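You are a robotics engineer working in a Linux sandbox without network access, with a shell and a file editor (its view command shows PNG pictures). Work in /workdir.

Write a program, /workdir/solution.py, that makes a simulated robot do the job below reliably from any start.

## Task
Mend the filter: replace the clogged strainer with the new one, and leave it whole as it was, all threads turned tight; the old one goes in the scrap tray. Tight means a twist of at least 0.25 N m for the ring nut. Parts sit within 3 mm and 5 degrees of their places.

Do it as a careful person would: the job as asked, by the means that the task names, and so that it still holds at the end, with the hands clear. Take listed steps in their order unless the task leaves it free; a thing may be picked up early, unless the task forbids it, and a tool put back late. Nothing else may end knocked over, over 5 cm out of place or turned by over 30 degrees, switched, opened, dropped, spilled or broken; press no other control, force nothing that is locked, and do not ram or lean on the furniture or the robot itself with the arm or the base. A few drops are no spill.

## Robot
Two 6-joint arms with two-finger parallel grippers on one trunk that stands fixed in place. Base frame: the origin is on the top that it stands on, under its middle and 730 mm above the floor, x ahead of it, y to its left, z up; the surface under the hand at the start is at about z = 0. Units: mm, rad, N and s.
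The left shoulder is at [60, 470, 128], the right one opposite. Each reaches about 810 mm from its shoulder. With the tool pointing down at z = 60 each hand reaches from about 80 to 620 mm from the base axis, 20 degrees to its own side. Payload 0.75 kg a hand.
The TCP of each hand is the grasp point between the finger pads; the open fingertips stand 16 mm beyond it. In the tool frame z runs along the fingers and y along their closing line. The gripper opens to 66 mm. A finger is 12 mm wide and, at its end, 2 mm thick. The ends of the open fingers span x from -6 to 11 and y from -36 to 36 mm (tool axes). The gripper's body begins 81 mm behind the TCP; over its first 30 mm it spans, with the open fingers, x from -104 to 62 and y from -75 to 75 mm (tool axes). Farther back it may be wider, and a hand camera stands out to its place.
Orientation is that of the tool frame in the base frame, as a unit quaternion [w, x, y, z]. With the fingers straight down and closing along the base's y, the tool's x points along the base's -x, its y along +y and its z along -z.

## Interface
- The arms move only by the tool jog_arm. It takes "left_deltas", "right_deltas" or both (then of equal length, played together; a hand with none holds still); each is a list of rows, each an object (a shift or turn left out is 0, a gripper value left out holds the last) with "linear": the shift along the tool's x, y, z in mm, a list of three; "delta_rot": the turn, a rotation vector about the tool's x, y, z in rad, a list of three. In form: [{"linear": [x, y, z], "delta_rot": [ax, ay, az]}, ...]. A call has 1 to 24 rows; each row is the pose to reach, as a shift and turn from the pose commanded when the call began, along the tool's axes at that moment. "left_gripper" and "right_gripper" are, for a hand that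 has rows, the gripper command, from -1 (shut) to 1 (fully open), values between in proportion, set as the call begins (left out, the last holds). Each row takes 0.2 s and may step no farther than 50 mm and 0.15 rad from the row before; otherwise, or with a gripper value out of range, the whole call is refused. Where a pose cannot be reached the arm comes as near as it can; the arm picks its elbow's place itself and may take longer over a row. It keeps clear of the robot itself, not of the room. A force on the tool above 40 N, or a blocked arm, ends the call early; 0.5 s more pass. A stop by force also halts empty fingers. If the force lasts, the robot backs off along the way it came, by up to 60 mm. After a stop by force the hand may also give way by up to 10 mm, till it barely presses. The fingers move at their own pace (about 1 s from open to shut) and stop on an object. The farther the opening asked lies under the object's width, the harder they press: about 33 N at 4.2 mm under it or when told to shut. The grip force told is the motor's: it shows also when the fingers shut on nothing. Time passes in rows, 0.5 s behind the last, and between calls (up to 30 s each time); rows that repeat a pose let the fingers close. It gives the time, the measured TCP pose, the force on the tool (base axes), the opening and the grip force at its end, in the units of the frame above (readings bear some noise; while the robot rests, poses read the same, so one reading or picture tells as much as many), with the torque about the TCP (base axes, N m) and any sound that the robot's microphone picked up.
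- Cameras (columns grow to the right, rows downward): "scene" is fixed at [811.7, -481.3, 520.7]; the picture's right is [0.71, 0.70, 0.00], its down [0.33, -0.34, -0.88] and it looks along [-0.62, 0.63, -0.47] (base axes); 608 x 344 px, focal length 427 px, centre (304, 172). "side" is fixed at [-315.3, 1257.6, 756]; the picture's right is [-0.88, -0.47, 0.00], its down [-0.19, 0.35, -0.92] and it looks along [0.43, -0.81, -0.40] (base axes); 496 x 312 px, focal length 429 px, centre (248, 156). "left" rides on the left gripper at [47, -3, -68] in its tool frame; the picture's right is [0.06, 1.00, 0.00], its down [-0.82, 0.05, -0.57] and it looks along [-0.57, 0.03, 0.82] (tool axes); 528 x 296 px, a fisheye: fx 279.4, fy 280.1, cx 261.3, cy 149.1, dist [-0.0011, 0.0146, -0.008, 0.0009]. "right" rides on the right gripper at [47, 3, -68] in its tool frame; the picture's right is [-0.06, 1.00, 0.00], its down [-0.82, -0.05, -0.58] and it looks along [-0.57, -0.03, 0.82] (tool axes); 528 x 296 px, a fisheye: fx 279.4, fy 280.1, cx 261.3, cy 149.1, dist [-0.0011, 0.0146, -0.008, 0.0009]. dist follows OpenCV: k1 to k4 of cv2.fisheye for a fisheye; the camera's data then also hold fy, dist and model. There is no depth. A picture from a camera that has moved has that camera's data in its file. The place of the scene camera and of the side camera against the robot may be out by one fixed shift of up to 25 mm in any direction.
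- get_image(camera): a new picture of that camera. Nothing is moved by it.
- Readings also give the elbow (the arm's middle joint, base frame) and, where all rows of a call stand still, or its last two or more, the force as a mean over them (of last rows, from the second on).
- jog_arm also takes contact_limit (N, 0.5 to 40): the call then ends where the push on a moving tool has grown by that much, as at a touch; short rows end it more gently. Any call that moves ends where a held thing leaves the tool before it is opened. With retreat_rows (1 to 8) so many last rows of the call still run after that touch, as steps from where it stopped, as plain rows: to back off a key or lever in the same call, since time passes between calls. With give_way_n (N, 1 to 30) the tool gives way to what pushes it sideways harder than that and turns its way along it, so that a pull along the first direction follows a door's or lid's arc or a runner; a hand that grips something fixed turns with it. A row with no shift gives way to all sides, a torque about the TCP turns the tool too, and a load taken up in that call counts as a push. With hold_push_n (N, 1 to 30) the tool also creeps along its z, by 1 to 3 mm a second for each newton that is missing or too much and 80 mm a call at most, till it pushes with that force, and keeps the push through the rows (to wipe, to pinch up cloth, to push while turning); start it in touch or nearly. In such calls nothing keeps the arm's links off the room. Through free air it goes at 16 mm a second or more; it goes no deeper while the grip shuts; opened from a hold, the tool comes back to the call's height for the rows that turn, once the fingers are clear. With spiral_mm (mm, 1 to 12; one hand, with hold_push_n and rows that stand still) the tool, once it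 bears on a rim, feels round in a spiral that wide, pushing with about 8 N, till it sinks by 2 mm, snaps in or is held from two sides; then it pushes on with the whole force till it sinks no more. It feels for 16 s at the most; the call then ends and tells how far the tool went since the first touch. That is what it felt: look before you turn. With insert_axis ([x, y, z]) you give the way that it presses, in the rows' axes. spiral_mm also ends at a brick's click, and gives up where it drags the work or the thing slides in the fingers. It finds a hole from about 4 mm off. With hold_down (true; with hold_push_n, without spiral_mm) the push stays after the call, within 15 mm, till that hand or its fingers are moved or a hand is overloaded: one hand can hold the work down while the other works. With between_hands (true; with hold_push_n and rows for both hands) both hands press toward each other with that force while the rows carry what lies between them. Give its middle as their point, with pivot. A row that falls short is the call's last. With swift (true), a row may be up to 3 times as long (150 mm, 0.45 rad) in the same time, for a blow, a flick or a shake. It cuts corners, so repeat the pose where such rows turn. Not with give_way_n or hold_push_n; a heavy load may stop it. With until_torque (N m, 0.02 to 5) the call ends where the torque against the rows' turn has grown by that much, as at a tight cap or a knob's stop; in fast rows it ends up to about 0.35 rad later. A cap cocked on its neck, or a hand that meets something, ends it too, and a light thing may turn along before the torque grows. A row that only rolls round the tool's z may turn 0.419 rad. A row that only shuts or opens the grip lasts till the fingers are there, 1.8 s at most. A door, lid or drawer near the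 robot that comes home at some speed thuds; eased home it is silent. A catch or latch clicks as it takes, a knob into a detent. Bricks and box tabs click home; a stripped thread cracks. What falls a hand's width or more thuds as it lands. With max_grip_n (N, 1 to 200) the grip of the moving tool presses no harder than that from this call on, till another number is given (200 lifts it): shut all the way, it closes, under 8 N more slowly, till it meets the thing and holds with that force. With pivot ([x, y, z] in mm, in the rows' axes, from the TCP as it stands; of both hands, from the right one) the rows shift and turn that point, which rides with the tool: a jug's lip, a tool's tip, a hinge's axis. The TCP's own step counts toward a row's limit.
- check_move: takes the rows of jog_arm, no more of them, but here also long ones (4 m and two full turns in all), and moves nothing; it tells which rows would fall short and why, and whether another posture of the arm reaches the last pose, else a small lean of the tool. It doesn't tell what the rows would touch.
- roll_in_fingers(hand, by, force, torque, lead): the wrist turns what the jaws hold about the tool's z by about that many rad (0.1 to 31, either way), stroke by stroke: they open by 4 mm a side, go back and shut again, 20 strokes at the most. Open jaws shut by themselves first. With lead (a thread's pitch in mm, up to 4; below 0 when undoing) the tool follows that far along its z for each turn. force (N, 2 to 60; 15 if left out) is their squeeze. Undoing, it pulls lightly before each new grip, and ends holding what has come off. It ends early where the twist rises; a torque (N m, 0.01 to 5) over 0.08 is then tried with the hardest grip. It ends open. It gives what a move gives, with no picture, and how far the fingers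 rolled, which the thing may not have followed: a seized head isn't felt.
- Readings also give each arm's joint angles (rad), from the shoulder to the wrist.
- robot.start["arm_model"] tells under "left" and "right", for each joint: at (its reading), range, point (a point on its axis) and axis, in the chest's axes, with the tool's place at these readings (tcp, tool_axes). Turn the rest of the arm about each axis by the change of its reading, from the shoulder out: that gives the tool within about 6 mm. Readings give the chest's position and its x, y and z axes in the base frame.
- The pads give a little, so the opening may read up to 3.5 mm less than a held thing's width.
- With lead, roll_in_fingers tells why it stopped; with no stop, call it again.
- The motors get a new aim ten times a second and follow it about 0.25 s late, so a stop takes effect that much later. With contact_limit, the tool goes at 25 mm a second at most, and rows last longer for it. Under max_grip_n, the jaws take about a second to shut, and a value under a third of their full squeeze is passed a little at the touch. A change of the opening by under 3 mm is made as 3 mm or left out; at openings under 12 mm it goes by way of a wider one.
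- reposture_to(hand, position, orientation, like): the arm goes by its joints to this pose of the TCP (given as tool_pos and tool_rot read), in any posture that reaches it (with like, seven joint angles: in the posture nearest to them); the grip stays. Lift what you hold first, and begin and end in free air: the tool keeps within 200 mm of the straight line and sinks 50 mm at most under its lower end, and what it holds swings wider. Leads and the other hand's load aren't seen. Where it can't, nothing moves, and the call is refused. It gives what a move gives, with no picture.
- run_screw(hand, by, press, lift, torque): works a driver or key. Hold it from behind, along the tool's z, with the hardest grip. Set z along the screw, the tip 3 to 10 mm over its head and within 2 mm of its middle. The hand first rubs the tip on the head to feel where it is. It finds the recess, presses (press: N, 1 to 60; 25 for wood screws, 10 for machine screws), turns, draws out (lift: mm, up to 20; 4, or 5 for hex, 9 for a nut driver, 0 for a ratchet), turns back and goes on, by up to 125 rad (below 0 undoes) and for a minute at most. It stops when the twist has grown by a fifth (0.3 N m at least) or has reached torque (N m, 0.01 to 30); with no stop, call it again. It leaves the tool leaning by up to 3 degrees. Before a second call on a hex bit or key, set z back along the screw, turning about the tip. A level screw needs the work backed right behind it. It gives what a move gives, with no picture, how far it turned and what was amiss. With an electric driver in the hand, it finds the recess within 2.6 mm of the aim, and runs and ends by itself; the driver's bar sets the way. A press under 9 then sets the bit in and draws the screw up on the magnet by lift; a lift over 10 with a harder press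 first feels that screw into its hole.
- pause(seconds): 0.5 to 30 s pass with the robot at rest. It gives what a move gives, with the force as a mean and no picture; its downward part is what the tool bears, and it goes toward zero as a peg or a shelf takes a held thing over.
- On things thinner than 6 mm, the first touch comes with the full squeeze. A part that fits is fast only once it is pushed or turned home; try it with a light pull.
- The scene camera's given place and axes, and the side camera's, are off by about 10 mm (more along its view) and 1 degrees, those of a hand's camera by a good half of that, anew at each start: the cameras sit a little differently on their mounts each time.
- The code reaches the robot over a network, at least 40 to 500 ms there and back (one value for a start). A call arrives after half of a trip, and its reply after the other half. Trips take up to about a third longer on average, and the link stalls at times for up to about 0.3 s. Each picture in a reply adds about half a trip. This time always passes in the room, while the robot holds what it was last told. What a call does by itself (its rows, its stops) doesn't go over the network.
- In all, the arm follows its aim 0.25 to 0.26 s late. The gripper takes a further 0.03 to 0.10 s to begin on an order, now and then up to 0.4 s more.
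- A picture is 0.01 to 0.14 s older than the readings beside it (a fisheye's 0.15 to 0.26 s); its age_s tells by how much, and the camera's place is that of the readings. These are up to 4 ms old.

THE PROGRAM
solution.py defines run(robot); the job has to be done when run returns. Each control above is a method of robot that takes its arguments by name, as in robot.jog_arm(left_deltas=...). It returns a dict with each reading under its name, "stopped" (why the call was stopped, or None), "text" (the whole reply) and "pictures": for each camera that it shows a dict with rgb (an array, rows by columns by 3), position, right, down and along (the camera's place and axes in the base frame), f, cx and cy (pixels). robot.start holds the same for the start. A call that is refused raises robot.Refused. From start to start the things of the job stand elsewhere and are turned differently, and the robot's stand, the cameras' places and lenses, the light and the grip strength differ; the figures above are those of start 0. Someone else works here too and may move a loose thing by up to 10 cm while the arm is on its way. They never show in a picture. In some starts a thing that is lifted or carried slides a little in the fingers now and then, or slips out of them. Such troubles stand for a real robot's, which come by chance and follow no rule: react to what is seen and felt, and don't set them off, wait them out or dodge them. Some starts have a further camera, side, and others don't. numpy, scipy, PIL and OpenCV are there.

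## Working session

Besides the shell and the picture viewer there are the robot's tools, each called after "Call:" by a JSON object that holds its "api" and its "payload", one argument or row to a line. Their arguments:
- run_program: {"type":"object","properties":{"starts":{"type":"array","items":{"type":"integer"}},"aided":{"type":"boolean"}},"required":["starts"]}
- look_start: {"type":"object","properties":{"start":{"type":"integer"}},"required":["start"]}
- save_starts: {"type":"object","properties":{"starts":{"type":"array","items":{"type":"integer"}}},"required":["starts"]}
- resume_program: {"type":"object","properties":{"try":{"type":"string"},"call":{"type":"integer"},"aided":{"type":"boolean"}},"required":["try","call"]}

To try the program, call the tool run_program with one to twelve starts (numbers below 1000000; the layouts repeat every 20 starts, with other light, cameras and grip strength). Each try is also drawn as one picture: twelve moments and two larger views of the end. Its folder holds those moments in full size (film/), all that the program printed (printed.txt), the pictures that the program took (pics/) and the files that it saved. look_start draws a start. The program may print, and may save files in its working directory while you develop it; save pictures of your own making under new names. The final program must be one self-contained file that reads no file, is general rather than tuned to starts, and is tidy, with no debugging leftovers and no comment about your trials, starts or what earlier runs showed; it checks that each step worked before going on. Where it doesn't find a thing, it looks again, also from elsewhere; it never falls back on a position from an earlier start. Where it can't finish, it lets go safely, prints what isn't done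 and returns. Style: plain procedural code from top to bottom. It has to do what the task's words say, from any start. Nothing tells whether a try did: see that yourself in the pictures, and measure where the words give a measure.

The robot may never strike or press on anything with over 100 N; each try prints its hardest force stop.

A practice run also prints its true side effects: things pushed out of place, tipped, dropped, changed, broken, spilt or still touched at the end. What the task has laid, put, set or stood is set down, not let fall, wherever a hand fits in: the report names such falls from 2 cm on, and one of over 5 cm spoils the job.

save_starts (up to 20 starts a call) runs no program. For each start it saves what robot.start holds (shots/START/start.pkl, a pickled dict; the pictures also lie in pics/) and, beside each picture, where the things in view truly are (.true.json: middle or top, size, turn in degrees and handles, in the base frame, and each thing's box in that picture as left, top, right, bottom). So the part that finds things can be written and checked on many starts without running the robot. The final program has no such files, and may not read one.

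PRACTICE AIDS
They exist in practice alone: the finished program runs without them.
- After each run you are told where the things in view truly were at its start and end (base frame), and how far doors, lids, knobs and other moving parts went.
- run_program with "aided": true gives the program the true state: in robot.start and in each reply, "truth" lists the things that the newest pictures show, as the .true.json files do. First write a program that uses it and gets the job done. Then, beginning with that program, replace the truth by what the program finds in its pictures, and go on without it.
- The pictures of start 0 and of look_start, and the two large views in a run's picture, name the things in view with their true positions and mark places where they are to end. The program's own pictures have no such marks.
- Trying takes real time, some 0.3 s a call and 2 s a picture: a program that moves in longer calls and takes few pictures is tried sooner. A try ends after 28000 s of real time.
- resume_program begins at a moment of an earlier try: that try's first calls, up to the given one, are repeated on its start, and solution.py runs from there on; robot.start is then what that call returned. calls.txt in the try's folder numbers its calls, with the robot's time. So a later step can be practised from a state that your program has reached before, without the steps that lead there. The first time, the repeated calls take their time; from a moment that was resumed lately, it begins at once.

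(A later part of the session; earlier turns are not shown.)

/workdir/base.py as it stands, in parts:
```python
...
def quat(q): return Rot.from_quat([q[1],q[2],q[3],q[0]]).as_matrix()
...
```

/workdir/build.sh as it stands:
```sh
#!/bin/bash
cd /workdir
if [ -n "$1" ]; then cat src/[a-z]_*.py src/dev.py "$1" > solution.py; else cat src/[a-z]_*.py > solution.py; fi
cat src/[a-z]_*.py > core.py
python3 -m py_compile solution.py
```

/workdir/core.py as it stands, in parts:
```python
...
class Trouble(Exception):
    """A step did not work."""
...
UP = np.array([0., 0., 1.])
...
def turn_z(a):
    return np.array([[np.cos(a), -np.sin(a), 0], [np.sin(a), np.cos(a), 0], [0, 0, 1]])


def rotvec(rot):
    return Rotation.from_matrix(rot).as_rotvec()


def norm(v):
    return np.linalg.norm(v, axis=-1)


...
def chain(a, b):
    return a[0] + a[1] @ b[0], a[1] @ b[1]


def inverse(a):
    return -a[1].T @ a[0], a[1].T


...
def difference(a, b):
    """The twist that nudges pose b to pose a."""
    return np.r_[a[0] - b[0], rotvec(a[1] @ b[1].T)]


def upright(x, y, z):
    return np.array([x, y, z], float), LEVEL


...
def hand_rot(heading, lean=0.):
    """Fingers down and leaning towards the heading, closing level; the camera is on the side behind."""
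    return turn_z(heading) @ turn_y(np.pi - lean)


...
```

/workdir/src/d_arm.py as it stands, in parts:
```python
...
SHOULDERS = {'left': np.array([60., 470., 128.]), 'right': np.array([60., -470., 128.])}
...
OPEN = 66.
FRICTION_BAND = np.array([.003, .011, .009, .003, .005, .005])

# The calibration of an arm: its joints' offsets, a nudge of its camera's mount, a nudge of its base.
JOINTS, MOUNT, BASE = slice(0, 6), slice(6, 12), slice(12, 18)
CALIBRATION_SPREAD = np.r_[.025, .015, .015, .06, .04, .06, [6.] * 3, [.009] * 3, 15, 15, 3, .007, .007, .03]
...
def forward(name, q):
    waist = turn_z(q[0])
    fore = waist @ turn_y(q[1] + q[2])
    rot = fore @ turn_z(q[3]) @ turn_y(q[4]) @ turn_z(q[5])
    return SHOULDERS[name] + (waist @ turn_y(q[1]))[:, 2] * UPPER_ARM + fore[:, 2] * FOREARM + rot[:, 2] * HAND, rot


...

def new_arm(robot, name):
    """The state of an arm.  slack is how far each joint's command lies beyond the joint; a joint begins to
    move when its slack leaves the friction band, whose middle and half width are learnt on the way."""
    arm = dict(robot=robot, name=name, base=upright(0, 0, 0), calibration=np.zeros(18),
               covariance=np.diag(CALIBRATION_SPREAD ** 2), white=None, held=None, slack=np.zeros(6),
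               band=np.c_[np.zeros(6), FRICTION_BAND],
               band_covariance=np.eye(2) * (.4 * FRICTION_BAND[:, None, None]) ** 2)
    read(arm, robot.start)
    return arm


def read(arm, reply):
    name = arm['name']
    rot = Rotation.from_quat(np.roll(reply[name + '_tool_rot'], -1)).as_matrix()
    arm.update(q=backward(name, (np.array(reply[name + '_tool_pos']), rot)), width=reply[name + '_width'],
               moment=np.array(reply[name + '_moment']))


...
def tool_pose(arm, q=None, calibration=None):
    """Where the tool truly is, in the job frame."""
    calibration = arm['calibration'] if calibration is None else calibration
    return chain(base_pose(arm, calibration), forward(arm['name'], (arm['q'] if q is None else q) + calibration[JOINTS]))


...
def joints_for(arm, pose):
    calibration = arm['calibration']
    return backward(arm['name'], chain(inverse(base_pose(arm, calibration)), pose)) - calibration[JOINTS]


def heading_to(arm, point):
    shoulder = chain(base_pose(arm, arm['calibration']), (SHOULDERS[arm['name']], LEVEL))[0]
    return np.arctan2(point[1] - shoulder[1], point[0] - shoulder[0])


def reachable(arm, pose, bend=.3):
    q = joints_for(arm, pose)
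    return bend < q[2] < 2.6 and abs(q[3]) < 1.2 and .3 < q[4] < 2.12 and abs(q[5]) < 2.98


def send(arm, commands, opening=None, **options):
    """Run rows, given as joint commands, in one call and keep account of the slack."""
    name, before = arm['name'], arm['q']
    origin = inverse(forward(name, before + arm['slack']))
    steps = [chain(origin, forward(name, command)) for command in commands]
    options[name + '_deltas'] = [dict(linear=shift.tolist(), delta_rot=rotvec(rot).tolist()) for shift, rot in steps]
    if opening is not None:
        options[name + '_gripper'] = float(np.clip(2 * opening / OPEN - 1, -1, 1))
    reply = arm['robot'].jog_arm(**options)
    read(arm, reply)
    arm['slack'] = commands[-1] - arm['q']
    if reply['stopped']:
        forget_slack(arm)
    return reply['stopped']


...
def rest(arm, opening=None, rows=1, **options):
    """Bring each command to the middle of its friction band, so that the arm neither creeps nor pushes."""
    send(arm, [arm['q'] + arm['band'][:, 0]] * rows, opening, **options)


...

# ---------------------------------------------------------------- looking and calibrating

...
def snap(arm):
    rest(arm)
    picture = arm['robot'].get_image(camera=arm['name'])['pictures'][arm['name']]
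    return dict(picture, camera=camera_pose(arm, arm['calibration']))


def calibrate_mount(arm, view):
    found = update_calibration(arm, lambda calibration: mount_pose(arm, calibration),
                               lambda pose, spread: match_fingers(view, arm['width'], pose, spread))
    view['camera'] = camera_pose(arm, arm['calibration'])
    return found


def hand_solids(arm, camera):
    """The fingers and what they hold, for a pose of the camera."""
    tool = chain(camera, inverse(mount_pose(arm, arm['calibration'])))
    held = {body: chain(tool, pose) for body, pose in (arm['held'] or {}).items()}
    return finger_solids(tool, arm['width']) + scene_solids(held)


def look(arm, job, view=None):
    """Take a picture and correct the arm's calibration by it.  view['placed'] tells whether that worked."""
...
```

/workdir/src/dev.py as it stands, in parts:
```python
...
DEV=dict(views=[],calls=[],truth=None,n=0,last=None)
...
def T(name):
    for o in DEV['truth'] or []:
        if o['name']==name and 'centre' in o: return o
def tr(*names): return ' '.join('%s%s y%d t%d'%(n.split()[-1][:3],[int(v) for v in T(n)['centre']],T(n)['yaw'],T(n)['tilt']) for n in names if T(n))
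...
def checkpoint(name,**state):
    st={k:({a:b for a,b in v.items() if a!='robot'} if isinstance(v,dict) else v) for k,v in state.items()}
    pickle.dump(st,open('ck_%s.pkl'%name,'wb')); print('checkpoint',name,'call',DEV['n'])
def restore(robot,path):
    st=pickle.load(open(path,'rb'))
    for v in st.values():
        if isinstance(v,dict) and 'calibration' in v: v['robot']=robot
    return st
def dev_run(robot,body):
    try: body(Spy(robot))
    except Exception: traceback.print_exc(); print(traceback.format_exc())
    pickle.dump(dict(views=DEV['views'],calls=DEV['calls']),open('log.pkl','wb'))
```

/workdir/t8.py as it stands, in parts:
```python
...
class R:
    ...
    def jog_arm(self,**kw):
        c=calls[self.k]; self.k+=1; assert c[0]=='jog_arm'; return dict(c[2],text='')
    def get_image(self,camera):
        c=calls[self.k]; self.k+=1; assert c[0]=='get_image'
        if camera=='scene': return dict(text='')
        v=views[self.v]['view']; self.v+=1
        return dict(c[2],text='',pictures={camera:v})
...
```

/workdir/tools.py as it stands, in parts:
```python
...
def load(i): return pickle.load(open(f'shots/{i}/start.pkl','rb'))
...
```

```bash
cd /workdir && sed -n 1,25p t2.py; python3 - <<'EOF'
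import pickle,numpy as np,tools
from core import *
np.set_printoptions(suppress=True,precision=4,linewidth=200)
L=pickle.load(open(f'runs/003_start4/log.pkl','rb'))
print({k:type(v) for k,v in list(L.items())[:5]})
h='right'
for i in range(20):
    st=tools.load(i); v=st['pictures'][h]; cam=(np.array(v['position']),np.stack([v['right'],v['down'],v['along']],1))
    t=(np.array(st[h+'_tool_pos']),Rotation.from_quat(np.roll(st[h+'_tool_rot'],-1)).as_matrix())
    m=chain(inverse(t),cam); print(i,m[0])
EOF
```

```text
from tools import *
from base import *
L=pickle.load(open('runs/003_start4/log.pkl','rb'))['log']
def mount(l):
    h=l['hand']; R=quat(l['read'][h+'_tool_rot']); p=l['pic']
    return R.T@(p['position']-l['read'][h+'_tool_pos']),R.T@np.stack([p['right'],p['down'],p['along']],1)
for k in (20,22,24,45,46): print(L[k]['hand'],np.round(mount(L[k])[0],2),np.round(mount(L[k])[1].T,4).tolist())
for i in range(5):
    s=load(i)
    for h in('left','right'):
        p=s['pictures'][h]; m=mount(dict(hand=h,read=s,pic=p)); print(i,h,np.round(m[0],1),np.round(Rot.from_matrix(m[1]).as_rotvec(),3),p['f'],p['fy'],p['cx'],p['cy'],p['dist'],p['rgb'].shape)
o,Rc=mount(L[20]); p=L[20]['pic']
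off={17:(0,0,66),20:(950,0,53),22:(0,432,26),24:(950,432,0)}
def tri(obs):
    A=np.zeros((3,3)); b=np.zeros(3)
    for k,side,X,Y in obs:
        ox,oy,w=off[k]; d=Rc@rays(p,[(X-ox+.5)/1.8-.5,(Y-oy+.5)/1.8-.5+56]); oo=o.copy(); oo[1]-=side*w/2
        if side<0: oo[1]*=-1; d[1]*=-1
        Q=np.eye(3)-np.outer(d,d); A+=Q; b+=Q@oo
    return np.round(np.linalg.solve(A,b),1)
print('A',tri([(17,-1,299,57),(20,-1,1279,57),(22,-1,394,490),(24,-1,1411,495)]),tri([(17,1,621,76),(20,1,1540,73),(22,1,526,499),(24,1,1411,495)]))
print('B',tri([(17,-1,303,95),(20,-1,1282,95),(22,-1,396,527)]),tri([(17,1,611,117),(20,1,1533,114),(22,1,522,535)]))
print('apex',tri([(17,-1,267,127),(20,-1,1247,130),(22,-1,373,567)]),tri([(17,1,647,150),(20,1,1566,150),(22,1,543,572)]))
print('kink',tri([(17,-1,118,247),(20,-1,1112,253),(22,-1,271,702)]),tri([(17,1,786,281),(20,1,1688,285),(22,1,633,722)]))
print('hole',tri([(17,-1,17,367),(20,-1,1013,384),(22,-1,188,850)]),tri([(17,1,874,405),(20,1,1780,414)]))
{'log': <class 'list'>, 'start': <class 'dict'>}
0 [ 47.4786   2.2503 -69.1589]
1 [ 46.3205   3.3664 -69.27  ]
2 [ 47.4357   3.4857 -69.5596]
3 [ 47.241    2.1876 -69.2482]
4 [ 46.6037   1.8847 -69.2425]
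5 [ 46.5929   3.8826 -69.4625]
6 [ 46.2822   2.1    -69.4749]
7 [ 45.282    2.1108 -65.8525]
8 [ 46.2391   2.0463 -68.9601]
9 [ 46.3831   1.8413 -69.365 ]
10 [ 47.7408   3.5946 -69.3587]
11 [ 46.8843   3.5396 -68.9647]
12 [ 46.8415   3.7099 -69.5849]
13 [ 45.983    2.1511 -69.0733]
14 [ 47.7396   3.6567 -69.268 ]
15 [ 46.3154   3.378  -69.485 ]
16 [ 47.2196   4.1293 -69.4728]
17 [ 46.4405   2.2827 -69.2556]
18 [ 47.5765   3.7189 -69.0851]
19 [ 47.5473   2.0329 -69.3395]
```

```bash
cd /workdir && python3 - <<'EOF'
from tools import *
from base import *
np.set_printoptions(suppress=True,precision=4,linewidth=200)
for run in('003_start4','003_start0'):
  L=pickle.load(open(f'runs/{run}/log.pkl','rb'))['log']
  for h in('left','right'):
    M=[]
    for l in L:
        if l['hand']!=h or 'pic' not in l: continue
        R=quat(l['read'][h+'_tool_rot']); p=l['pic']
        M.append(np.r_[R.T@(p['position']-l['read'][h+'_tool_pos']),Rot.from_matrix(R.T@np.stack([p['right'],p['down'],p['along']],1)).as_rotvec()])
    M=np.array(M); print(run,h,len(M),np.median(M,0),M.std(0))
EOF
```

```text
003_start4 left 26 [ 47.1748  -2.7701 -68.1204  -0.4898  -0.4622   1.4611] [0.1358 0.1892 0.1597 0.0011 0.0009 0.0007]
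003_start4 right 26 [ 47.3989   2.4766 -69.4375  -0.4676  -0.4988   1.5758] [0.4705 0.4071 0.158  0.0016 0.0016 0.0009]
003_start0 left 26 [ 47.103   -2.7573 -68.1744  -0.4913  -0.4621   1.4606] [0.1963 0.2274 0.1555 0.0017 0.0014 0.0008]
003_start0 right 26 [ 47.4828   2.7185 -69.5772  -0.4688  -0.4992   1.5739] [0.4805 0.3378 0.1678 0.0017 0.0016 0.001 ]
```

```bash
cd /workdir && python3 - <<'EOF'
from tools import *
from base import *
np.set_printoptions(suppress=True,precision=2,linewidth=200)
for run in('003_start4',):
  L=pickle.load(open(f'runs/{run}/log.pkl','rb'))['log']
  for h in('right',):
    for l in L:
        if l['hand']!=h or 'pic' not in l: continue
        R=quat(l['read'][h+'_tool_rot']); p=l['pic']; rd=l['read']
        m=R.T@(p['position']-rd[h+'_tool_pos'])
        print(m,R@(m-[47,2.85,-69.3]),np.array(rd[h+'_joint angles']),rd[h+'_width'])
EOF
```

```text
[ 48.15   2.57 -69.06] [-0.21 -1.16 -0.25] [ 1.16  0.2   0.    1.2  -0.01  1.74  0.  ] 66.0
[ 47.44   2.23 -69.31] [ 0.4  -0.65 -0.06] [ 1.16  0.28  0.    1.16 -0.01  1.53  0.  ] 66.0
[ 47.41   2.2  -69.46] [ 0.42 -0.66  0.01] [ 1.16  0.3   0.    1.29 -0.01  1.2   0.  ] 66.0
[ 47.96   2.49 -69.27] [-0.05 -1.02 -0.03] [ 1.16  0.37  0.    1.19 -0.01  1.58 -0.  ] 66.0
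[ 47.56   2.25 -69.62] [ 0.29 -0.82  0.12] [ 1.16  0.11  0.    1.85 -0.01  0.84  0.  ] 66.0
[ 47.16   2.16 -69.64] [ 0.51 -0.58  0.19] [ 1.16  0.1   0.    2.04 -0.    0.4   0.  ] 66.0
[ 47.39   2.64 -69.48] [ 0.02 -0.48  0.04] [ 1.16  0.04  0.    1.71 -0.    1.06  0.  ] 66.0
[ 47.25   2.22 -69.61] [-0.03 -0.74  0.06] [ 1.16  0.24  0.    1.38 -0.    1.14  0.78] 66.0
[ 46.77   2.11 -69.52] [-0.1  -0.8  -0.07] [ 1.16  0.24  0.    1.38 -0.01  1.14  1.57] 66.0
[ 46.33   2.7  -69.46] [ 0.16 -0.69 -0.05] [ 1.16  0.24  0.    1.38 -0.    1.14  2.27] 66.0
[ 46.57   3.14 -69.51] [ 0.2  -0.52  0.07] [ 1.16  0.24  0.    1.38 -0.    1.14  2.88] 66.0
[ 46.55   3.09 -69.29] [ 0.19 -0.42 -0.22] [ 1.16  0.23  0.    1.52 -0.01  0.8   2.88] 66.0
[ 46.35   2.75 -69.6 ] [ 0.5  -0.48  0.22] [ 1.16  0.17  0.    1.43 -0.01  1.04  1.58] 66.0
[ 47.38   2.19 -69.58] [ 0.42 -0.69  0.06] [ 1.16  0.17  0.    1.43 -0.01  1.04  0.01] 66.0
[ 47.68   2.48 -69.41] [ 0.58 -0.52  0.03] [ 1.16  0.24  0.    1.38 -0.    1.14 -0.78] 66.0
[ 47.47   3.23 -69.41] [ 0.27 -0.55 -0.04] [ 1.16  0.24  0.    1.38 -0.01  1.14 -1.57] 66.0
[ 47.06   3.5  -69.28] [ 0.25 -0.57 -0.19] [ 1.16  0.24  0.    1.38 -0.01  1.14 -2.26] 66.0
[ 46.55   3.31 -69.49] [ 0.06 -0.67 -0.03] [ 1.16  0.24  0.    1.38 -0.01  1.14 -2.87] 66.0
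[ 47.35   3.13 -69.61] [ 0.16 -0.5   0.13] [ 1.16  0.17  0.    1.43 -0.    1.04 -1.57] 66.0
[ 47.58   2.31 -69.42] [ 0.27 -0.75 -0.08] [ 1.16  0.16  0.    1.38 -0.01  1.26  0.  ] 66.0
[ 47.7    2.62 -69.15] [-0.03 -0.65 -0.38] [ 1.16  0.16  0.    1.38 -0.01  1.26  0.  ] 53.0
[ 47.44   2.47 -69.25] [ 0.19 -0.52 -0.19] [ 1.16  0.16  0.    1.37 -0.01  1.26  0.  ] 40.0
[ 47.41   2.37 -69.2 ] [ 0.3  -0.52 -0.23] [ 1.16  0.16  0.    1.37 -0.01  1.26  0.  ] 26.0
[ 47.54   2.15 -69.53] [ 0.41 -0.81  0.04] [ 1.16  0.16  0.    1.37 -0.01  1.27  0.01] 13.0
[ 47.69   2.22 -69.24] [ 0.32 -0.83 -0.29] [ 1.16  0.16  0.    1.36 -0.01  1.27  0.01] 0.0
[ 47.33   2.3  -69.39] [ 0.36 -0.53 -0.03] [ 1.16  0.16  0.    1.36 -0.01  1.27  0.  ] 66.0
```

```bash
cd /workdir && python3 - <<'EOF'
s=open('src/d_arm.py').read()
s=s.replace("FRICTION_BAND = np.array([.003, .011, .009, .003, .005, .005])\n",
"STIFFNESS = np.array([43., 265., 227., 10.5, 37., 10.4])    # of the joints, N m / rad\nFRICTION = np.array([.002, .007, .0045, .002, .002, .002])  # the least that a joint trails its command by\n")
a=s.index('def new_arm'); b=s.index('def read(')
s=s[:a]+'''def new_arm(robot, name):
    """The state of an arm.  sag is the part of a joint's lag behind its command that is not due to friction."""
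    arm = dict(robot=robot, name=name, base=upright(0, 0, 0), calibration=np.zeros(18),
               covariance=np.diag(CALIBRATION_SPREAD ** 2), white=None, held={}, sag=np.zeros(6))
    read(arm, robot.start)
    arm['command'] = arm['q']
    return arm


'''+s[b:]
a=s.index('def send('); b=s.index('# ---------------------------------------------------------------- looking')
s=s[:a]+'''def jacobian(arm):
    here = tool_pose(arm)
    return np.stack([difference(tool_pose(arm, arm['q'] + d), here) for d in np.eye(6) * 1e-6], 1) / 1e-6


def send(arm, commands, opening=None, **options):
    """Run rows that are given as joint commands."""
    name = arm['name']
    if opening is not None:
        options[name + '_gripper'] = float(np.clip(2 * opening / OPEN - 1, -1, 1))
    for first in range(0, len(commands), 24):
        origin, rows = inverse(forward(name, arm['command'])), commands[first:first + 24]
        steps = [chain(origin, forward(name, command)) for command in rows]
        options[name + '_deltas'] = [dict(linear=shift.tolist(), delta_rot=rotvec(rot).tolist()) for shift, rot in steps]
        reply = arm['robot'].jog_arm(**options)
        read(arm, reply)
        arm['command'] = arm['q'] + arm['sag'] if reply['stopped'] else rows[-1]
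        if reply['stopped']:
            raise Trouble(f"the {name} hand was stopped: {reply['stopped']}")


def follow(arm, path, free=True, still=1, **options):
    """Take the joints along a path.  A joint that turns round gets its command moved across its friction."""
    start, lag, ways = arm['q'], arm['command'] - arm['q'], np.zeros(6)
    anchor, commands = start.copy(), []
    for q in path:
        going = abs(q - anchor) > .0006
        ways[going], anchor[going] = np.sign(q - anchor)[going], q[going]
        least = arm['sag'] + ways * FRICTION
        lag = np.where(going & ((least - lag) * ways > 0), least, lag)
        commands.append(q + lag)
    send(arm, commands + commands[-1:] * still, **options)
    if free:
        gain = np.where((arm['q'] - start) * ways > .003, [1, 1, 1, .4, .4, .4], 0)
        arm['sag'] = arm['sag'] + gain * (arm['command'] - arm['q'] - ways * FRICTION - arm['sag'])


def straight_path(arm, goal, pace):
    """Joint angles on the straight line to a pose, a row each, slow at both ends."""
    here, start, end = tool_pose(arm), arm['q'], joints_for(arm, goal)
    turning = max(norm(rotvec(goal[1] @ here[1].T)), abs(end[5] - start[5]))
    rows = int(np.ceil(1.6 * max(norm(goal[0] - here[0]) / pace, turning / .12, .1)))
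    shares = (1 - np.cos(np.pi * np.arange(1, rows + 1) / rows)) / 2
    return [joints_for(arm, (here[0] + s * (goal[0] - here[0]), tool_pose(arm, start + s * (end - start))[1]))
            for s in shares]


def move(arm, goal, pace=25., **options):
    if not reachable(arm, goal, .2):
        raise Trouble(f"the {arm['name']} hand cannot reach {goal[0].round()}")
    follow(arm, straight_path(arm, goal, pace), still=2, **options)


def trim(arm, shift):
    """The joint changes for a small shift by waist, shoulder and elbow; the wrist's joints move in jumps."""
    return np.r_[np.linalg.solve(jacobian(arm)[:3, :3], shift), 0, 0, 0]


def settle(arm, position, within=.6, height_within=1.5):
    """Correct the last millimetres in free air."""
    stuck = np.zeros(6)
    for _ in range(10):
        miss = position - tool_pose(arm)[0]
        if norm(miss[:2]) < within and abs(miss[2]) < height_within:
            return
        change, before = trim(arm, miss), arm['q']
        change *= abs(change) > np.array([within / 1200, height_within / 900, within / 600, 1, 1, 1])
        follow(arm, [before + change + .3 * FRICTION * (stuck * change > 0) * stuck], still=0)
        stuck = np.sign(change) * ((arm['q'] - before) * change < .3 * change ** 2)


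def set_fingers(arm, opening, **options):
    send(arm, [arm['q'] + arm['sag']] * 5, opening, **options)
    return arm['width']


'''+s[b:]
s=s.replace("    rest(arm)\n    picture","    picture").replace("(arm['held'] or {})","arm['held']")
open('src/d_arm.py','w').write(s)
EOF
cat > x3.py <<'EOF'
def body(robot):
    F=np.array(T('ring nut')['centre'])*[1,1,0]
    arms={n:new_arm(robot,n) for n in('left','right')}
    job=dict(board=upright(0,0,0),head=upright(0,0,0),leaflet=upright(0,0,0),tray=upright(40,-215,12),nut=upright(0,0,57),bowl=upright(0,0,67),new=upright(*(np.array(T('strainer')['centre'])-F-[0,0,28])))
    for a in arms.values(): a['base']=upright(*-F)
    arm,other=(arms['left'],arms['right']) if F[1]>0 else (arms['right'],arms['left'])
    p=np.array([250,400*np.sign(SHOULDERS[other['name']][1]),260])-F; move(other,(p,hand_rot(heading_to(other,p))))
    hd=heading_to(arm,np.zeros(3)); u=turn_z(hd)[:,0]
    def go(r,z,lean=0,roll=0,fine=False,**k):
        g=(u*r+z*UP,hand_rot(hd,np.radians(lean))@turn_z(np.radians(roll))); n=DEV['n']; move(arm,g,**k); d0=difference(tool_pose(arm),g)
        if fine: settle(arm,g[0])
        d=difference(tool_pose(arm),g)
        print('go',r,z,'calls',DEV['n']-n,'first',d0[:3]@turn_z(hd),'miss',d[:3]@turn_z(hd),np.degrees(d[3:]),'sag',arm['sag']*1000,flush=True)
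    go(-110,240); v=snap(arm); print(calibrate_mount(arm,v),arm['calibration'][MOUNT][:3]); look(arm,job,v)
    go(-80,170,0,-60,opening=36); v=snap(arm); print(calibrate_mount(arm,v),arm['calibration'][MOUNT][:3]); look(arm,job,v)
    go(-40,120,0,0,opening=66,fine=True); v=snap(arm); look(arm,job,v)
    go(0,115,0,fine=True); look(arm,job)
    go(0,100,0,120,fine=True); look(arm,job)
    go(0,82,0,120,fine=True); look(arm,job)
    checkpoint('nut',arm=arm,other=other,job=job,F=F)
    print('grip',set_fingers(arm,0),tool_pose(arm)[0],DEV['last'][arm['name']+'_grip_force']); look(arm,job)
    robot.get_image(camera='scene')
    for k in range(14):
        q=arm['command']-np.eye(6)[5]*(.03 if k<6 else .3); send(arm,[q,q])
        print(k,'q5 %.3f lag'%arm['q'][5],(arm['command']-arm['q'])*1000,'M',arm['moment']*100,'at',tool_pose(arm)[0],'w',arm['width'],tr('ring nut','filter head','filter bowl'))
    look(arm,job)
def run(robot): dev_run(robot,body)
EOF
./build.sh x3.py
```

```text
(no output)
```

Call:
{"api": "run_program", "payload": {
  "starts": [0],
  "aided": true
}}

```text
start 0: the program ran to its end; ended at 67 s after 58 calls; force stops 0; side effects: filter nut is still touched; picture: runs/007_start0/film.png
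truly, at the start (base frame, mm): strainer middle [297.0, 187.0, 40.0], turned -54.0 degrees; swirl cap middle [375.0, 20.0, 132.0], turned -90.0 degrees; filter bowl middle [375.0, 20.0, 109.0], turned -90.0 degrees; ring nut middle [375.0, 20.0, 67.0], turned -90.0 degrees; clogged strainer middle [375.0, 20.0, 101.0], turned -90.0 degrees; scrap tray top [415.0, -195.0, 16.0], turned -90.0 degrees; filter head middle [375.0, 20.0, 49.0], turned -90.0 degrees; scrap tray middle [415.0, -195.0, 26.0], turned -90.0 degrees; water filter job board middle [355.0, 20.0, 10.0], turned -90.0 degrees; leaflet middle [637.0, 20.0, 133.0], turned -90.0 degrees
truly, at the end (base frame, mm): strainer middle [297.0, 187.0, 40.0], turned -54.0 degrees; swirl cap middle [375.0, 19.0, 132.0], turned -90.0 degrees; filter bowl middle [375.0, 19.0, 109.0], turned -90.0 degrees; ring nut middle [375.0, 19.0, 68.0], turned 51.0 degrees; clogged strainer middle [375.0, 19.0, 101.0], turned -90.0 degrees; scrap tray top [415.0, -195.0, 16.0], turned -90.0 degrees; filter head middle [375.0, 19.0, 49.0], turned -90.0 degrees; water filter job board middle [355.0, 20.0, 10.0], turned -90.0 degrees; scrap tray middle [415.0, -195.0, 26.0], turned -90.0 degrees; leaflet middle [637.0, 20.0, 133.0], turned -90.0 degrees
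-10.0] at [ 0.5  0.1 82.5] w 56.5 nut[375, 20, 67] y-90 t0 hea[375, 20, 49] y-90 t0 bow[375, 20, 109] y-90 t0
1 q5 2.118 lag [ -0.4 -11.4   7.8  -2.6  -5.6 -22.4] M [  7.0  -8.0 -22.0] at [ 1.1  0.2 82.8] w 56.3 nut[375, 20, 67] y-90 t0 hea[375, 20, 49] y-90 t0 bow[375, 20, 109] y-90 t0
2 q5 2.095 lag [ -1.7 -12.3   8.7  -2.4  -5.1 -29.7] M [ 16.0   4.0 -26.0] at [ 1.8  0.4 82.6] w 56.0 nut[375, 20, 67] y-90 t0 hea[375, 20, 49] y-90 t0 bow[375, 20, 109] y-90 t0
3 q5 2.066 lag [ -2.8 -10.9   5.9  -4.0  -2.0 -30.7] M [ 43.0  21.0 -25.0] at [ 2.6  0.9 82.5] w 55.6 nut[375, 20, 67] y-90 t0 hea[375, 20, 49] y-90 t0 bow[375, 20, 109] y-90 t0
4 q5 2.033 lag [ -3.2  -9.6   3.6  -3.9  -0.3 -27.1] M [ 31.0   9.0 -30.0] at [ 2.7  1.1 82.5] w 55.6 nut[375, 20, 67] y-89 t0 hea[375, 20, 49] y-90 t0 bow[375, 20, 109] y-90 t0
5 q5 2.002 lag [ -2.9 -10.7   5.6  -4.8  -2.3 -26.4] M [ 27.0   1.0 -26.0] at [ 2.7  1.1 82.5] w 55.6 nut[375, 20, 67] y-87 t0 hea[375, 20, 49] y-90 t0 bow[375, 20, 109] y-90 t0
6 q5 1.689 lag [ -3.6 -13.2  11.0  -2.1 -10.2 -13.6] M [-56.0 -45.0  -4.0] at [ 2.3  1.4 82.8] w 55.6 nut[375, 20, 68] y-69 t0 hea[375, 20, 49] y-90 t0 bow[375, 20, 109] y-90 t0
7 q5 1.382 lag [ -2.2 -10.3   6.4  -4.8 -10.8  -6.8] M [-48.0 -54.0  -5.0] at [ 1.5  2.1 83.0] w 55.6 nut[375, 20, 68] y-52 t0 hea[375, 20, 49] y-90 t0 bow[375, 20, 109] y-90 t0
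8 q5 1.089 lag [ -2.8  -9.1   4.4  -1.6 -11.9 -12.9] M [ 18.0  -3.0 -12.0] at [ 0.9  2.4 83.1] w 55.6 nut[375, 20, 68] y-35 t0 hea[375, 20, 49] y-90 t0 bow[375, 20, 109] y-90 t0
9 q5 0.786 lag [ -1.4 -10.4   6.8  -2.7 -16.3 -10.5] M [ 18.0  13.0 -13.0] at [ 0.2  2.4 83.1] w 55.6 nut[375, 20, 68] y-18 t0 hea[375, 20, 49] y-90 t0 bow[375, 20, 109] y-90 t0
10 q5 0.481 lag [  0.6  -8.6   3.6  -2.5 -14.7  -5.6] M [22.0 48.0 -7.0] at [-0.9  2.0 83.1] w 55.4 nut[375, 20, 68] y-1 t0 hea[375, 20, 49] y-90 t0 bow[375, 20, 109] y-90 t0
11 q5 0.186 lag [  1.0  -8.6   3.3   0.4 -14.2 -10.3] M [-31.0   9.0  -6.0] at [-1.5  1.5 83.1] w 55.4 nut[375, 19, 68] y16 t0 hea[375, 19, 49] y-90 t0 bow[375, 19, 109] y-90 t0
12 q5 -0.120 lag [  2.6  -9.0   5.2   0.8 -16.3  -4.9] M [-24.0  18.0  -5.0] at [-2.3  1.0 83.4] w 55.4 nut[375, 19, 68] y33 t0 hea[375, 19, 49] y-90 t0 bow[375, 19, 109] y-90 t0
13 q5 -0.422 lag [  3.8  -8.9   4.7   0.0 -14.0  -2.8] M [-34.0  13.0  -5.0] at [-2.5  0.4 83.3] w 55.4 nut[375, 19, 68] y51 t0 hea[375, 19, 49] y-90 t0 bow[375, 19, 109] y-90 t0
look 7 #58 l True at [-2.3  0.5 83.2] corr [ 0.2  0.2 -0.1] [-0.0  0.0  0.0]
```

```bash
cd /workdir && head -22 runs/007_start0/printed.txt | cut -c1-220; python3 show.py 007_start0 "[2,3,4,5,6,7]" 1.2
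```

```text
go -110 240 calls 1 first [ 0.7 -0.9 -0.4] miss [ 0.7 -0.9 -0.4] [0.2 0.0 0.1] sag [ 2.4 -4.8  5.8  0.0 -1.5  1.5]
True [0.4 5.3 6.1]
look 0 #3 l True at [-62.1  86.9 240.0] corr [ 1.3 -2.1  0.4] [ 0.5 -2.6  2.3]
go -80 170 calls 1 first [-1.3  1.2  1.4] miss [-1.3  1.2  1.4] [-0.1 -0.1  0.1] sag [ 0.1  1.9 -0.1 -0.3 -1.8  1.0]
True [0.3 5.3 6.1]
look 1 #5 l True at [-46.0  67.0 171.4] corr [-0.3 -0.3 -0.0] [ 0.2  0.1 -0.0]
go -40 120 calls 8 first [-0.8 -0.4 -1.7] miss [ 0.1  0.3 -0.6] [-0.0  0.1  0.0] sag [-0.9  1.1  1.5  0.1 -1.7  3.8]
look 2 #14 l True at [-23.5  32.3 119.4] corr [-0.9 -0.6  0.0] [ 0.1  0.1 -0.0]
go 0 115 calls 11 first [ 0.8  0.5 -2.4] miss [-0.4  0.4 -1.3] [ 0.4  0.2 -0.3] sag [ 0.3 -1.8 -0.6  0.1 -3.5  2.2]
look 3 #26 l True at [  0.4   0.5 113.1] corr [ 0.3 -0.0 -0.6] [0.0 0.0 0.1]
go 0 100 calls 10 first [ 0.0 -0.6 -4.3] miss [ 0.0  0.4 -0.8] [-0.0  0.0 -0.1] sag [  0.3 -10.4   7.4   0.1  -3.5   2.0]
look 4 #37 l True at [ 0.3  0.1 99.3] corr [-0.0 -0.1  0.1] [ 0.3 -0.1  0.2]
go 0 82 calls 2 first [-0.7 -0.7 -0.6] miss [0.2 0.4 0.6] [-0.0 -0.1  0.0] sag [  0.3 -10.4   4.8   0.1  -3.9   2.0]
look 5 #40 l True at [ 0.1  0.1 82.3] corr [-0.4 -0.0 -0.2] [ 0.0  0.0 -0.0]
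checkpoint nut call 40
grip 56.7 [ 0.2  0.3 82.4] 33.1
look 6 #42 l True at [ 0.3  0.1 82.6] corr [ 0.1 -0.2  0.1] [-0.0 -0.0 -0.0]
0 q5 2.144 lag [ -0.4 -10.2   4.5   0.1  -3.5 -18.7] M [ -3.0  17.0 -10.0] at [ 0.5  0.1 82.5] w 56.5 nut[375, 20, 67] y-90 t0 hea[375, 20, 49] y-90 t0 bow[375, 20, 109] y-90 t0
1 q5 2.118 lag [ -0.4 -11.4   7.8  -2.6  -5.6 -22.4] M [  7.0  -8.0 -22.0] at [ 1.1  0.2 82.8] w 56.3 nut[375, 20, 67] y-90 t0 hea[375, 20, 49] y-90 t0 bow[375, 20, 109] y-90 t0
2 q5 2.095 lag [ -1.7 -12.3   8.7  -2.4  -5.1 -29.7] M [ 16.0   4.0 -26.0] at [ 1.8  0.4 82.6] w 56.0 nut[375, 20, 67] y-90 t0 hea[375, 20, 49] y-90 t0 bow[375, 20, 109] y-90 t0
3 q5 2.066 lag [ -2.8 -10.9   5.9  -4.0  -2.0 -30.7] M [ 43.0  21.0 -25.0] at [ 2.6  0.9 82.5] w 55.6 nut[375, 20, 67] y-90 t0 hea[375, 20, 49] y-90 t0 bow[375, 20, 109] y-90 t0
4 q5 2.033 lag [ -3.2  -9.6   3.6  -3.9  -0.3 -27.1] M [ 31.0   9.0 -30.0] at [ 2.7  1.1 82.5] w 55.6 nut[375, 20, 67] y-89 t0 hea[375, 20, 49] y-90 t0 bow[375, 20, 109] y-90 t0
```

View /workdir/v/a.png

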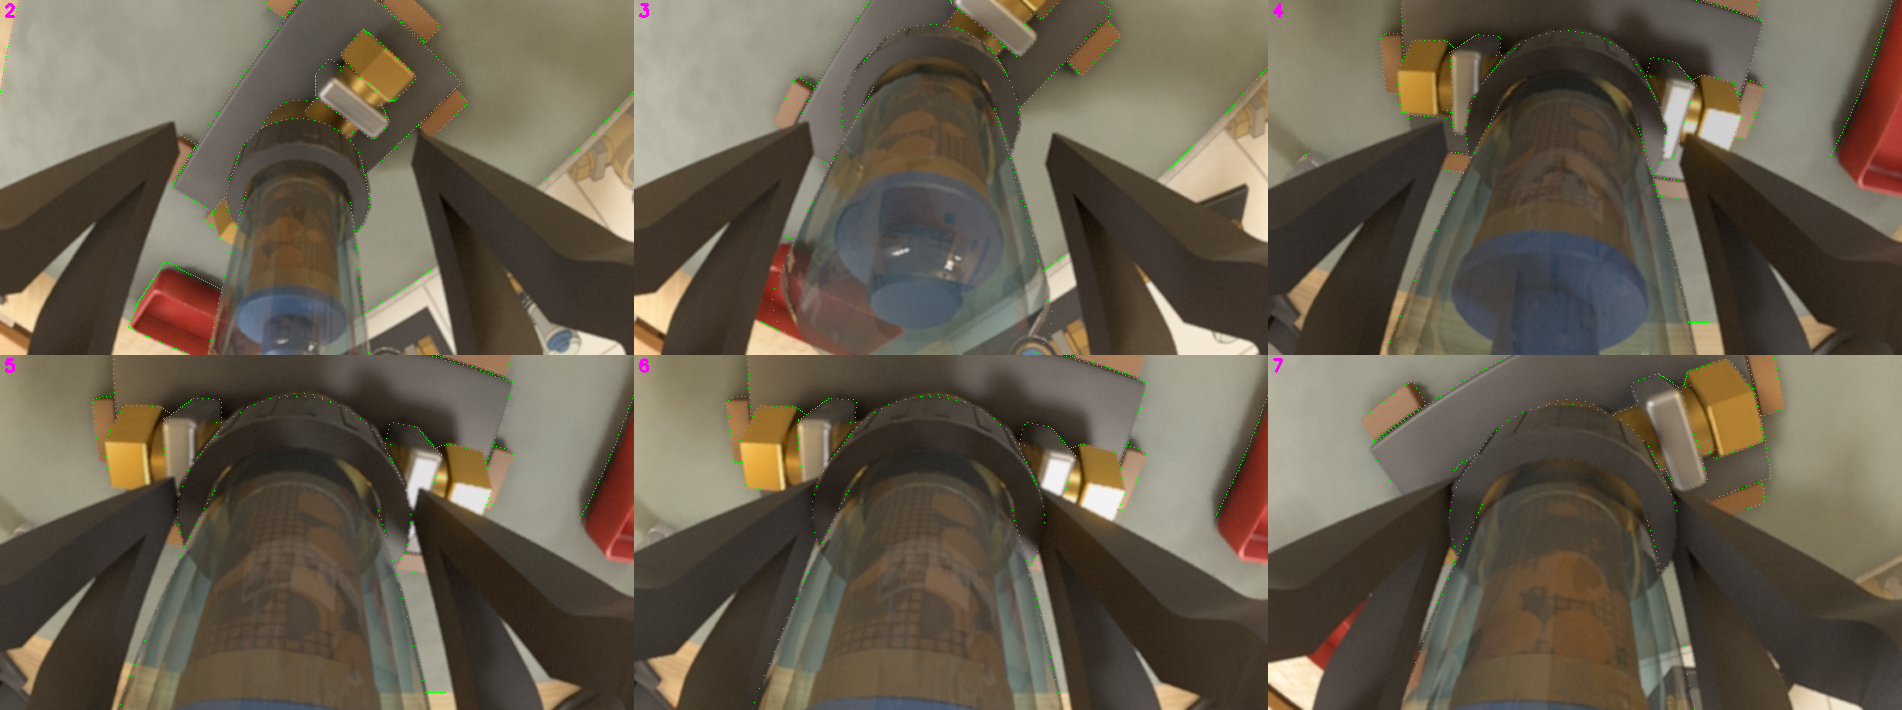

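```bash
cd /workdir
cat > x4.py <<'EOF'
def body(robot):
    S=restore(robot,'/workdir/runs/007_start0/ck_nut.pkl'); arm,other,job,F=S['arm'],S['other'],S['job'],S['F']
    robot.get_image(camera='scene')
    def rep(t): print(t,'#%d'%DEV['n'],'q5 %.3f lag'%arm['q'][5],(arm['command']-arm['q'])*1000,'M',arm['moment'][2]*100,'at',tool_pose(arm)[0],'w',arm['width'],tr('ring nut','filter head','filter bowl'),flush=True)
    def roll(to,rate=.3):
        a=arm['command']; n=int(np.ceil(abs(to-a[5])/rate)); send(arm,[np.r_[a[:5],a[5]+(to-a[5])*k/n] for k in range(1,n+1)])
    z=82
    for s in range(5):
        roll(2.6,.4); set_fingers(arm,0); rep('grip')
        for to in (1.3,0,-1.3,-2.6): roll(to); rep('turn')
        z=tool_pose(arm)[0][2]
        set_fingers(arm,66); rep('open'); settle(arm,z*UP,1.,2.); rep('settled')
    roll(0,.4); look(arm,job)
    checkpoint('loose',arm=arm,other=other,job=job,F=F)
def run(robot): dev_run(robot,body)
EOF
./build.sh x4.py
```

```text
(no output)
```

Call:
{"api": "resume_program", "payload": {
  "try": "007_start0",
  "call": 40,
  "aided": true
}}

```text
start 0: the program ran to its end; ended at 122 s after 47 calls; force stops 0; side effects: none; picture: runs/008_start0/film.png
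truly, at the start (base frame, mm): strainer middle [297.0, 187.0, 40.0], turned -54.0 degrees; swirl cap middle [375.0, 20.0, 132.0], turned -90.0 degrees; filter bowl middle [375.0, 20.0, 109.0], turned -90.0 degrees; ring nut middle [375.0, 20.0, 67.0], turned -90.0 degrees; clogged strainer middle [375.0, 20.0, 101.0], turned -90.0 degrees; scrap tray top [415.0, -195.0, 16.0], turned -90.0 degrees; filter head middle [375.0, 20.0, 49.0], turned -90.0 degrees; scrap tray middle [415.0, -195.0, 26.0], turned -90.0 degrees; water filter job board middle [355.0, 20.0, 10.0], turned -90.0 degrees; leaflet middle [637.0, 20.0, 133.0], turned -90.0 degrees
truly, at the end (base frame, mm): strainer middle [297.0, 187.0, 40.0], turned -54.0 degrees; swirl cap middle [375.0, 20.0, 132.0], turned -90.0 degrees; filter bowl middle [375.0, 20.0, 109.0], turned -90.0 degrees; ring nut middle [375.0, 20.0, 74.0], turned -47.0 degrees; clogged strainer middle [375.0, 20.0, 101.0], turned -90.0 degrees; scrap tray top [415.0, -195.0, 16.0], turned -90.0 degrees; filter head middle [375.0, 20.0, 49.0], turned -90.0 degrees; water filter job board middle [355.0, 20.0, 10.0], turned -90.0 degrees; scrap tray middle [415.0, -195.0, 26.0], turned -90.0 degrees; leaflet middle [637.0, 20.0, 133.0], turned -90.0 degrees
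ea[375, 20, 49] y-90 t0 bow[375, 20, 109] y-90 t0
grip #33 q5 2.599 lag [ 2.3 -4.0  5.5  0.2  0.0 -2.8] M 4.0 at [ 1.3 -0.6 90.3] w 56.0 nut[375, 20, 72] y77 t0 hea[375, 20, 49] y-90 t0 bow[375, 20, 109] y-90 t0
turn #34 q5 1.309 lag [  1.4  -5.6  10.5   0.1 -12.6  -8.6] M 0.0 at [ 0.8  0.9 90.8] w 56.0 nut[375, 20, 73] y151 t0 hea[375, 20, 49] y-90 t0 bow[375, 20, 109] y-90 t0
turn #35 q5 0.013 lag [  1.4  -3.7   7.0   5.9 -15.2 -13.0] M -6.0 at [-0.8  1.2 90.9] w 56.0 nut[375, 20, 73] y-134 t0 hea[375, 20, 49] y-90 t0 bow[375, 20, 109] y-90 t0
turn #36 q5 -1.291 lag [  5.1  -5.3  11.5   3.4 -14.0  -9.4] M -5.0 at [-1.4 -0.6 91.3] w 56.0 nut[375, 20, 74] y-59 t0 hea[375, 20, 49] y-90 t0 bow[375, 20, 109] y-90 t0
turn #37 q5 -2.587 lag [  4.4  -5.4  12.5   1.8  -8.0 -13.0] M -7.000000000000001 at [ 0.0 -1.3 91.6] w 56.0 nut[375, 20, 74] y15 t1 hea[375, 20, 49] y-90 t0 bow[375, 20, 109] y-90 t0
open #38 q5 -2.588 lag [ 0.1 -1.7  1.0 -1.9 -0.9  2.6] M 1.0 at [ 0.2 -0.3 91.4] w 66.1 nut[375, 20, 74] y15 t0 hea[375, 20, 49] y-90 t0 bow[375, 20, 109] y-90 t0
settled #38 q5 -2.588 lag [ 0.1 -1.7  1.0 -1.9 -0.9  2.6] M 1.0 at [ 0.2 -0.3 91.4] w 66.1 nut[375, 20, 74] y15 t0 hea[375, 20, 49] y-90 t0 bow[375, 20, 109] y-90 t0
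grip #40 q5 2.597 lag [ 0.5 -4.6  8.1 -2.9 -7.5 -2.3] M 0.0 at [ 0.8 -0.3 92.9] w 56.5 nut[375, 20, 74] y15 t0 hea[375, 20, 49] y-90 t0 bow[375, 20, 109] y-90 t0
turn #41 q5 1.311 lag [ -0.9  -3.7   6.2  -2.7  -7.3 -10.7] M -3.0 at [ 1.2  0.4 92.8] w 56.5 nut[376, 20, 74] y89 t0 hea[375, 20, 49] y-90 t0 bow[375, 20, 109] y-90 t0
turn #42 q5 0.007 lag [  1.2  -3.1   6.3  -2.7 -10.9  -7.3] M -1.0 at [-0.1  0.3 93.2] w 56.5 nut[376, 19, 74] y163 t1 hea[375, 20, 49] y-90 t0 bow[375, 20, 109] y-90 t0
turn #43 q5 -1.300 lag [  1.5  -4.8   8.6   1.0 -10.2  -0.2] M 0.0 at [-0.5 -0.7 92.9] w 56.3 nut[376, 20, 74] y-122 t1 hea[375, 20, 49] y-90 t0 bow[375, 20, 109] y-90 t0
turn #44 q5 -2.596 lag [ 2.1 -5.4 10.1  0.8 -8.8 -3.8] M 0.0 at [-0.4 -1.3 93.0] w 56.3 nut[375, 20, 74] y-47 t1 hea[375, 20, 49] y-90 t0 bow[375, 20, 109] y-90 t0
open #45 q5 -2.597 lag [ 1.1 -2.9  3.9 -1.9 -2.6  2.3] M 4.0 at [-0.5 -0.8 93.1] w 66.1 nut[375, 20, 74] y-47 t0 hea[375, 20, 49] y-90 t0 bow[375, 20, 109] y-90 t0
settled #45 q5 -2.597 lag [ 1.1 -2.9  3.9 -1.9 -2.6  2.3] M 4.0 at [-0.5 -0.8 93.1] w 66.1 nut[375, 20, 74] y-47 t0 hea[375, 20, 49] y-90 t0 bow[375, 20, 109] y-90 t0
look 0 #47 l False at [-0.3 -0.5 92.9] corr [0.0 0.0 0.0] [0.0 0.0 0.0]
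checkpoint loose call 47
```

```bash
cd /workdir && sed 's/hea.*//' runs/008_start0/printed.txt | cut -c1-220 | head -30; ls runs/008_start0; wc -l runs/008_start0/calls.txt; tail -2 runs/008_start0/calls.txt; python3 show.py 008_start0 "[0]" 2
```

```text
grip #3 q5 2.596 lag [  0.3 -10.3   5.0   0.1  -4.2   2.0] M 2.0 at [ 0.6 -0.2 83.1] w 55.8 nut[375, 20, 67] y-90 t0 
turn #4 q5 1.310 lag [  0.8 -10.9   7.4  -3.0 -11.6 -10.3] M -3.0 at [ 0.4  0.8 83.5] w 55.4 nut[375, 20, 68] y-20 t0 
turn #5 q5 0.008 lag [  3.0 -10.7   8.1  -2.5 -14.5  -7.7] M -4.0 at [-0.9  0.4 83.8] w 55.4 nut[375, 20, 68] y54 t0 
turn #6 q5 -1.290 lag [  3.1 -11.2  10.3   0.2 -12.4 -10.5] M -6.0 at [-0.9 -0.7 84.2] w 55.4 nut[375, 20, 69] y129 t0 
turn #7 q5 -2.592 lag [ 2.4 -8.8  7.7 -0.8 -5.9 -7.6] M -2.0 at [ 0.1 -1.0 84.7] w 55.4 nut[375, 20, 69] y-157 t0 
open #8 q5 -2.591 lag [  0.3 -10.9   6.4   0.4  -7.0   0.6] M 2.0 at [-0.1 -0.8 84.9] w 66.1 nut[375, 20, 69] y-157 t0 
settled #8 q5 -2.591 lag [  0.3 -10.9   6.4   0.4  -7.0   0.6] M 2.0 at [-0.1 -0.8 84.9] w 66.1 nut[375, 20, 69] y-157 t0 
grip #10 q5 2.593 lag [ 0.2 -9.3  2.9 -2.7 -2.9  4.0] M -1.0 at [ 1.0 -0.9 86.1] w 55.4 nut[375, 20, 69] y-157 t0 
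turn #11 q5 1.311 lag [ -0.3 -10.0   5.1  -4.3 -12.4 -11.0] M -8.0 at [ 0.6  0.6 86.4] w 55.4 nut[375, 20, 70] y-83 t0 
turn #12 q5 0.009 lag [  0.2  -8.5   4.9   0.2 -16.6  -9.3] M -4.0 at [-0.8  0.6 87.1] w 55.4 nut[375, 20, 70] y-9 t0 
turn #13 q5 -1.289 lag [  1.5 -11.7  11.4   2.1 -17.8 -11.0] M -4.0 at [-1.1 -0.9 87.3] w 55.4 nut[375, 20, 70] y66 t0 
turn #14 q5 -2.590 lag [  0.9  -9.2   8.6   1.8  -9.5 -10.4] M -7.000000000000001 at [-0.1 -1.6 87.8] w 55.4 nut[375, 20, 71] y140 t0 
open #15 q5 -2.597 lag [ 0.3 -9.4  4.7 -1.8 -5.0  9.2] M 1.0 at [ 0.1 -1.2 88.4] w 66.1 nut[375, 20, 71] y140 t0 
settled #17 q5 -2.592 lag [  4.1 -19.9   3.6  -3.5  -7.8   4.2] M 5.0 at [ 0.5 -0.4 88.4] w 66.1 nut[375, 20, 71] y140 t0 
grip #19 q5 2.602 lag [ 0.4 -9.3  2.8  0.1  0.3 -2.4] M -1.0 at [ 1.6 -0.7 88.9] w 55.6 nut[375, 20, 71] y140 t0 
turn #20 q5 1.314 lag [  0.3  -8.8   3.7  -2.9 -10.2 -13.7] M -3.0 at [ 1.0  1.2 89.4] w 55.6 nut[375, 20, 71] y-146 t0 
turn #21 q5 0.013 lag [  2.1 -10.4   8.1  -0.3 -21.3 -13.1] M -10.0 at [-1.0  1.4 89.8] w 55.6 nut[375, 20, 72] y-71 t0 
turn #22 q5 -1.291 lag [  5.6 -10.8   9.9   0.8 -16.0  -8.5] M -4.0 at [-1.9 -1.0 90.1] w 55.6 nut[375, 20, 72] y3 t0 
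turn #23 q5 -2.591 lag [  3.5 -11.1  10.5   1.3  -7.8  -9.1] M -8.0 at [ 0.0 -1.8 90.2] w 55.4 nut[375, 20, 72] y78 t0 
open #24 q5 -2.595 lag [  0.3 -10.8   8.9  -1.8  -4.5   6.4] M -1.0 at [ 0.3 -1.6 90.2] w 65.5 nut[375, 20, 72] y78 t0 
settled #31 q5 -2.591 lag [ 4.4  2.1  0.1 -2.6 -6.5  2.5] M -4.0 at [-0.2  0.4 89.7] w 65.5 nut[375, 20, 72] y78 t0 
grip #33 q5 2.599 lag [ 2.3 -4.0  5.5  0.2  0.0 -2.8] M 4.0 at [ 1.3 -0.6 90.3] w 56.0 nut[375, 20, 72] y77 t0 
turn #34 q5 1.309 lag [  1.4  -5.6  10.5   0.1 -12.6  -8.6] M 0.0 at [ 0.8  0.9 90.8] w 56.0 nut[375, 20, 73] y151 t0 
turn #35 q5 0.013 lag [  1.4  -3.7   7.0   5.9 -15.2 -13.0] M -6.0 at [-0.8  1.2 90.9] w 56.0 nut[375, 20, 73] y-134 t0 
turn #36 q5 -1.291 lag [  5.1  -5.3  11.5   3.4 -14.0  -9.4] M -5.0 at [-1.4 -0.6 91.3] w 56.0 nut[375, 20, 74] y-59 t0 
turn #37 q5 -2.587 lag [  4.4  -5.4  12.5   1.8  -8.0 -13.0] M -7.000000000000001 at [ 0.0 -1.3 91.6] w 56.0 nut[375, 20, 74] y15 t1 
open #38 q5 -2.588 lag [ 0.1 -1.7  1.0 -1.9 -0.9  2.6] M 1.0 at [ 0.2 -0.3 91.4] w 66.1 nut[375, 20, 74] y15 t0 
settled #38 q5 -2.588 lag [ 0.1 -1.7  1.0 -1.9 -0.9  2.6] M 1.0 at [ 0.2 -0.3 91.4] w 66.1 nut[375, 20, 74] y15 t0 
grip #40 q5 2.597 lag [ 0.5 -4.6  8.1 -2.9 -7.5 -2.3] M 0.0 at [ 0.8 -0.3 92.9] w 56.5 nut[375, 20, 74] y15 t0 
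turn #41 q5 1.311 lag [ -0.9  -3.7   6.2  -2.7  -7.3 -10.7] M -3.0 at [ 1.2  0.4 92.8] w 56.5 nut[376, 20, 74] y89 t0 
calls.txt
ck_loose.pkl
film
film.png
log.pkl
pics
printed.txt
solution.py
87 runs/008_start0/calls.txt
86 122.2 s jog_arm
87 122.3 s get_image
```

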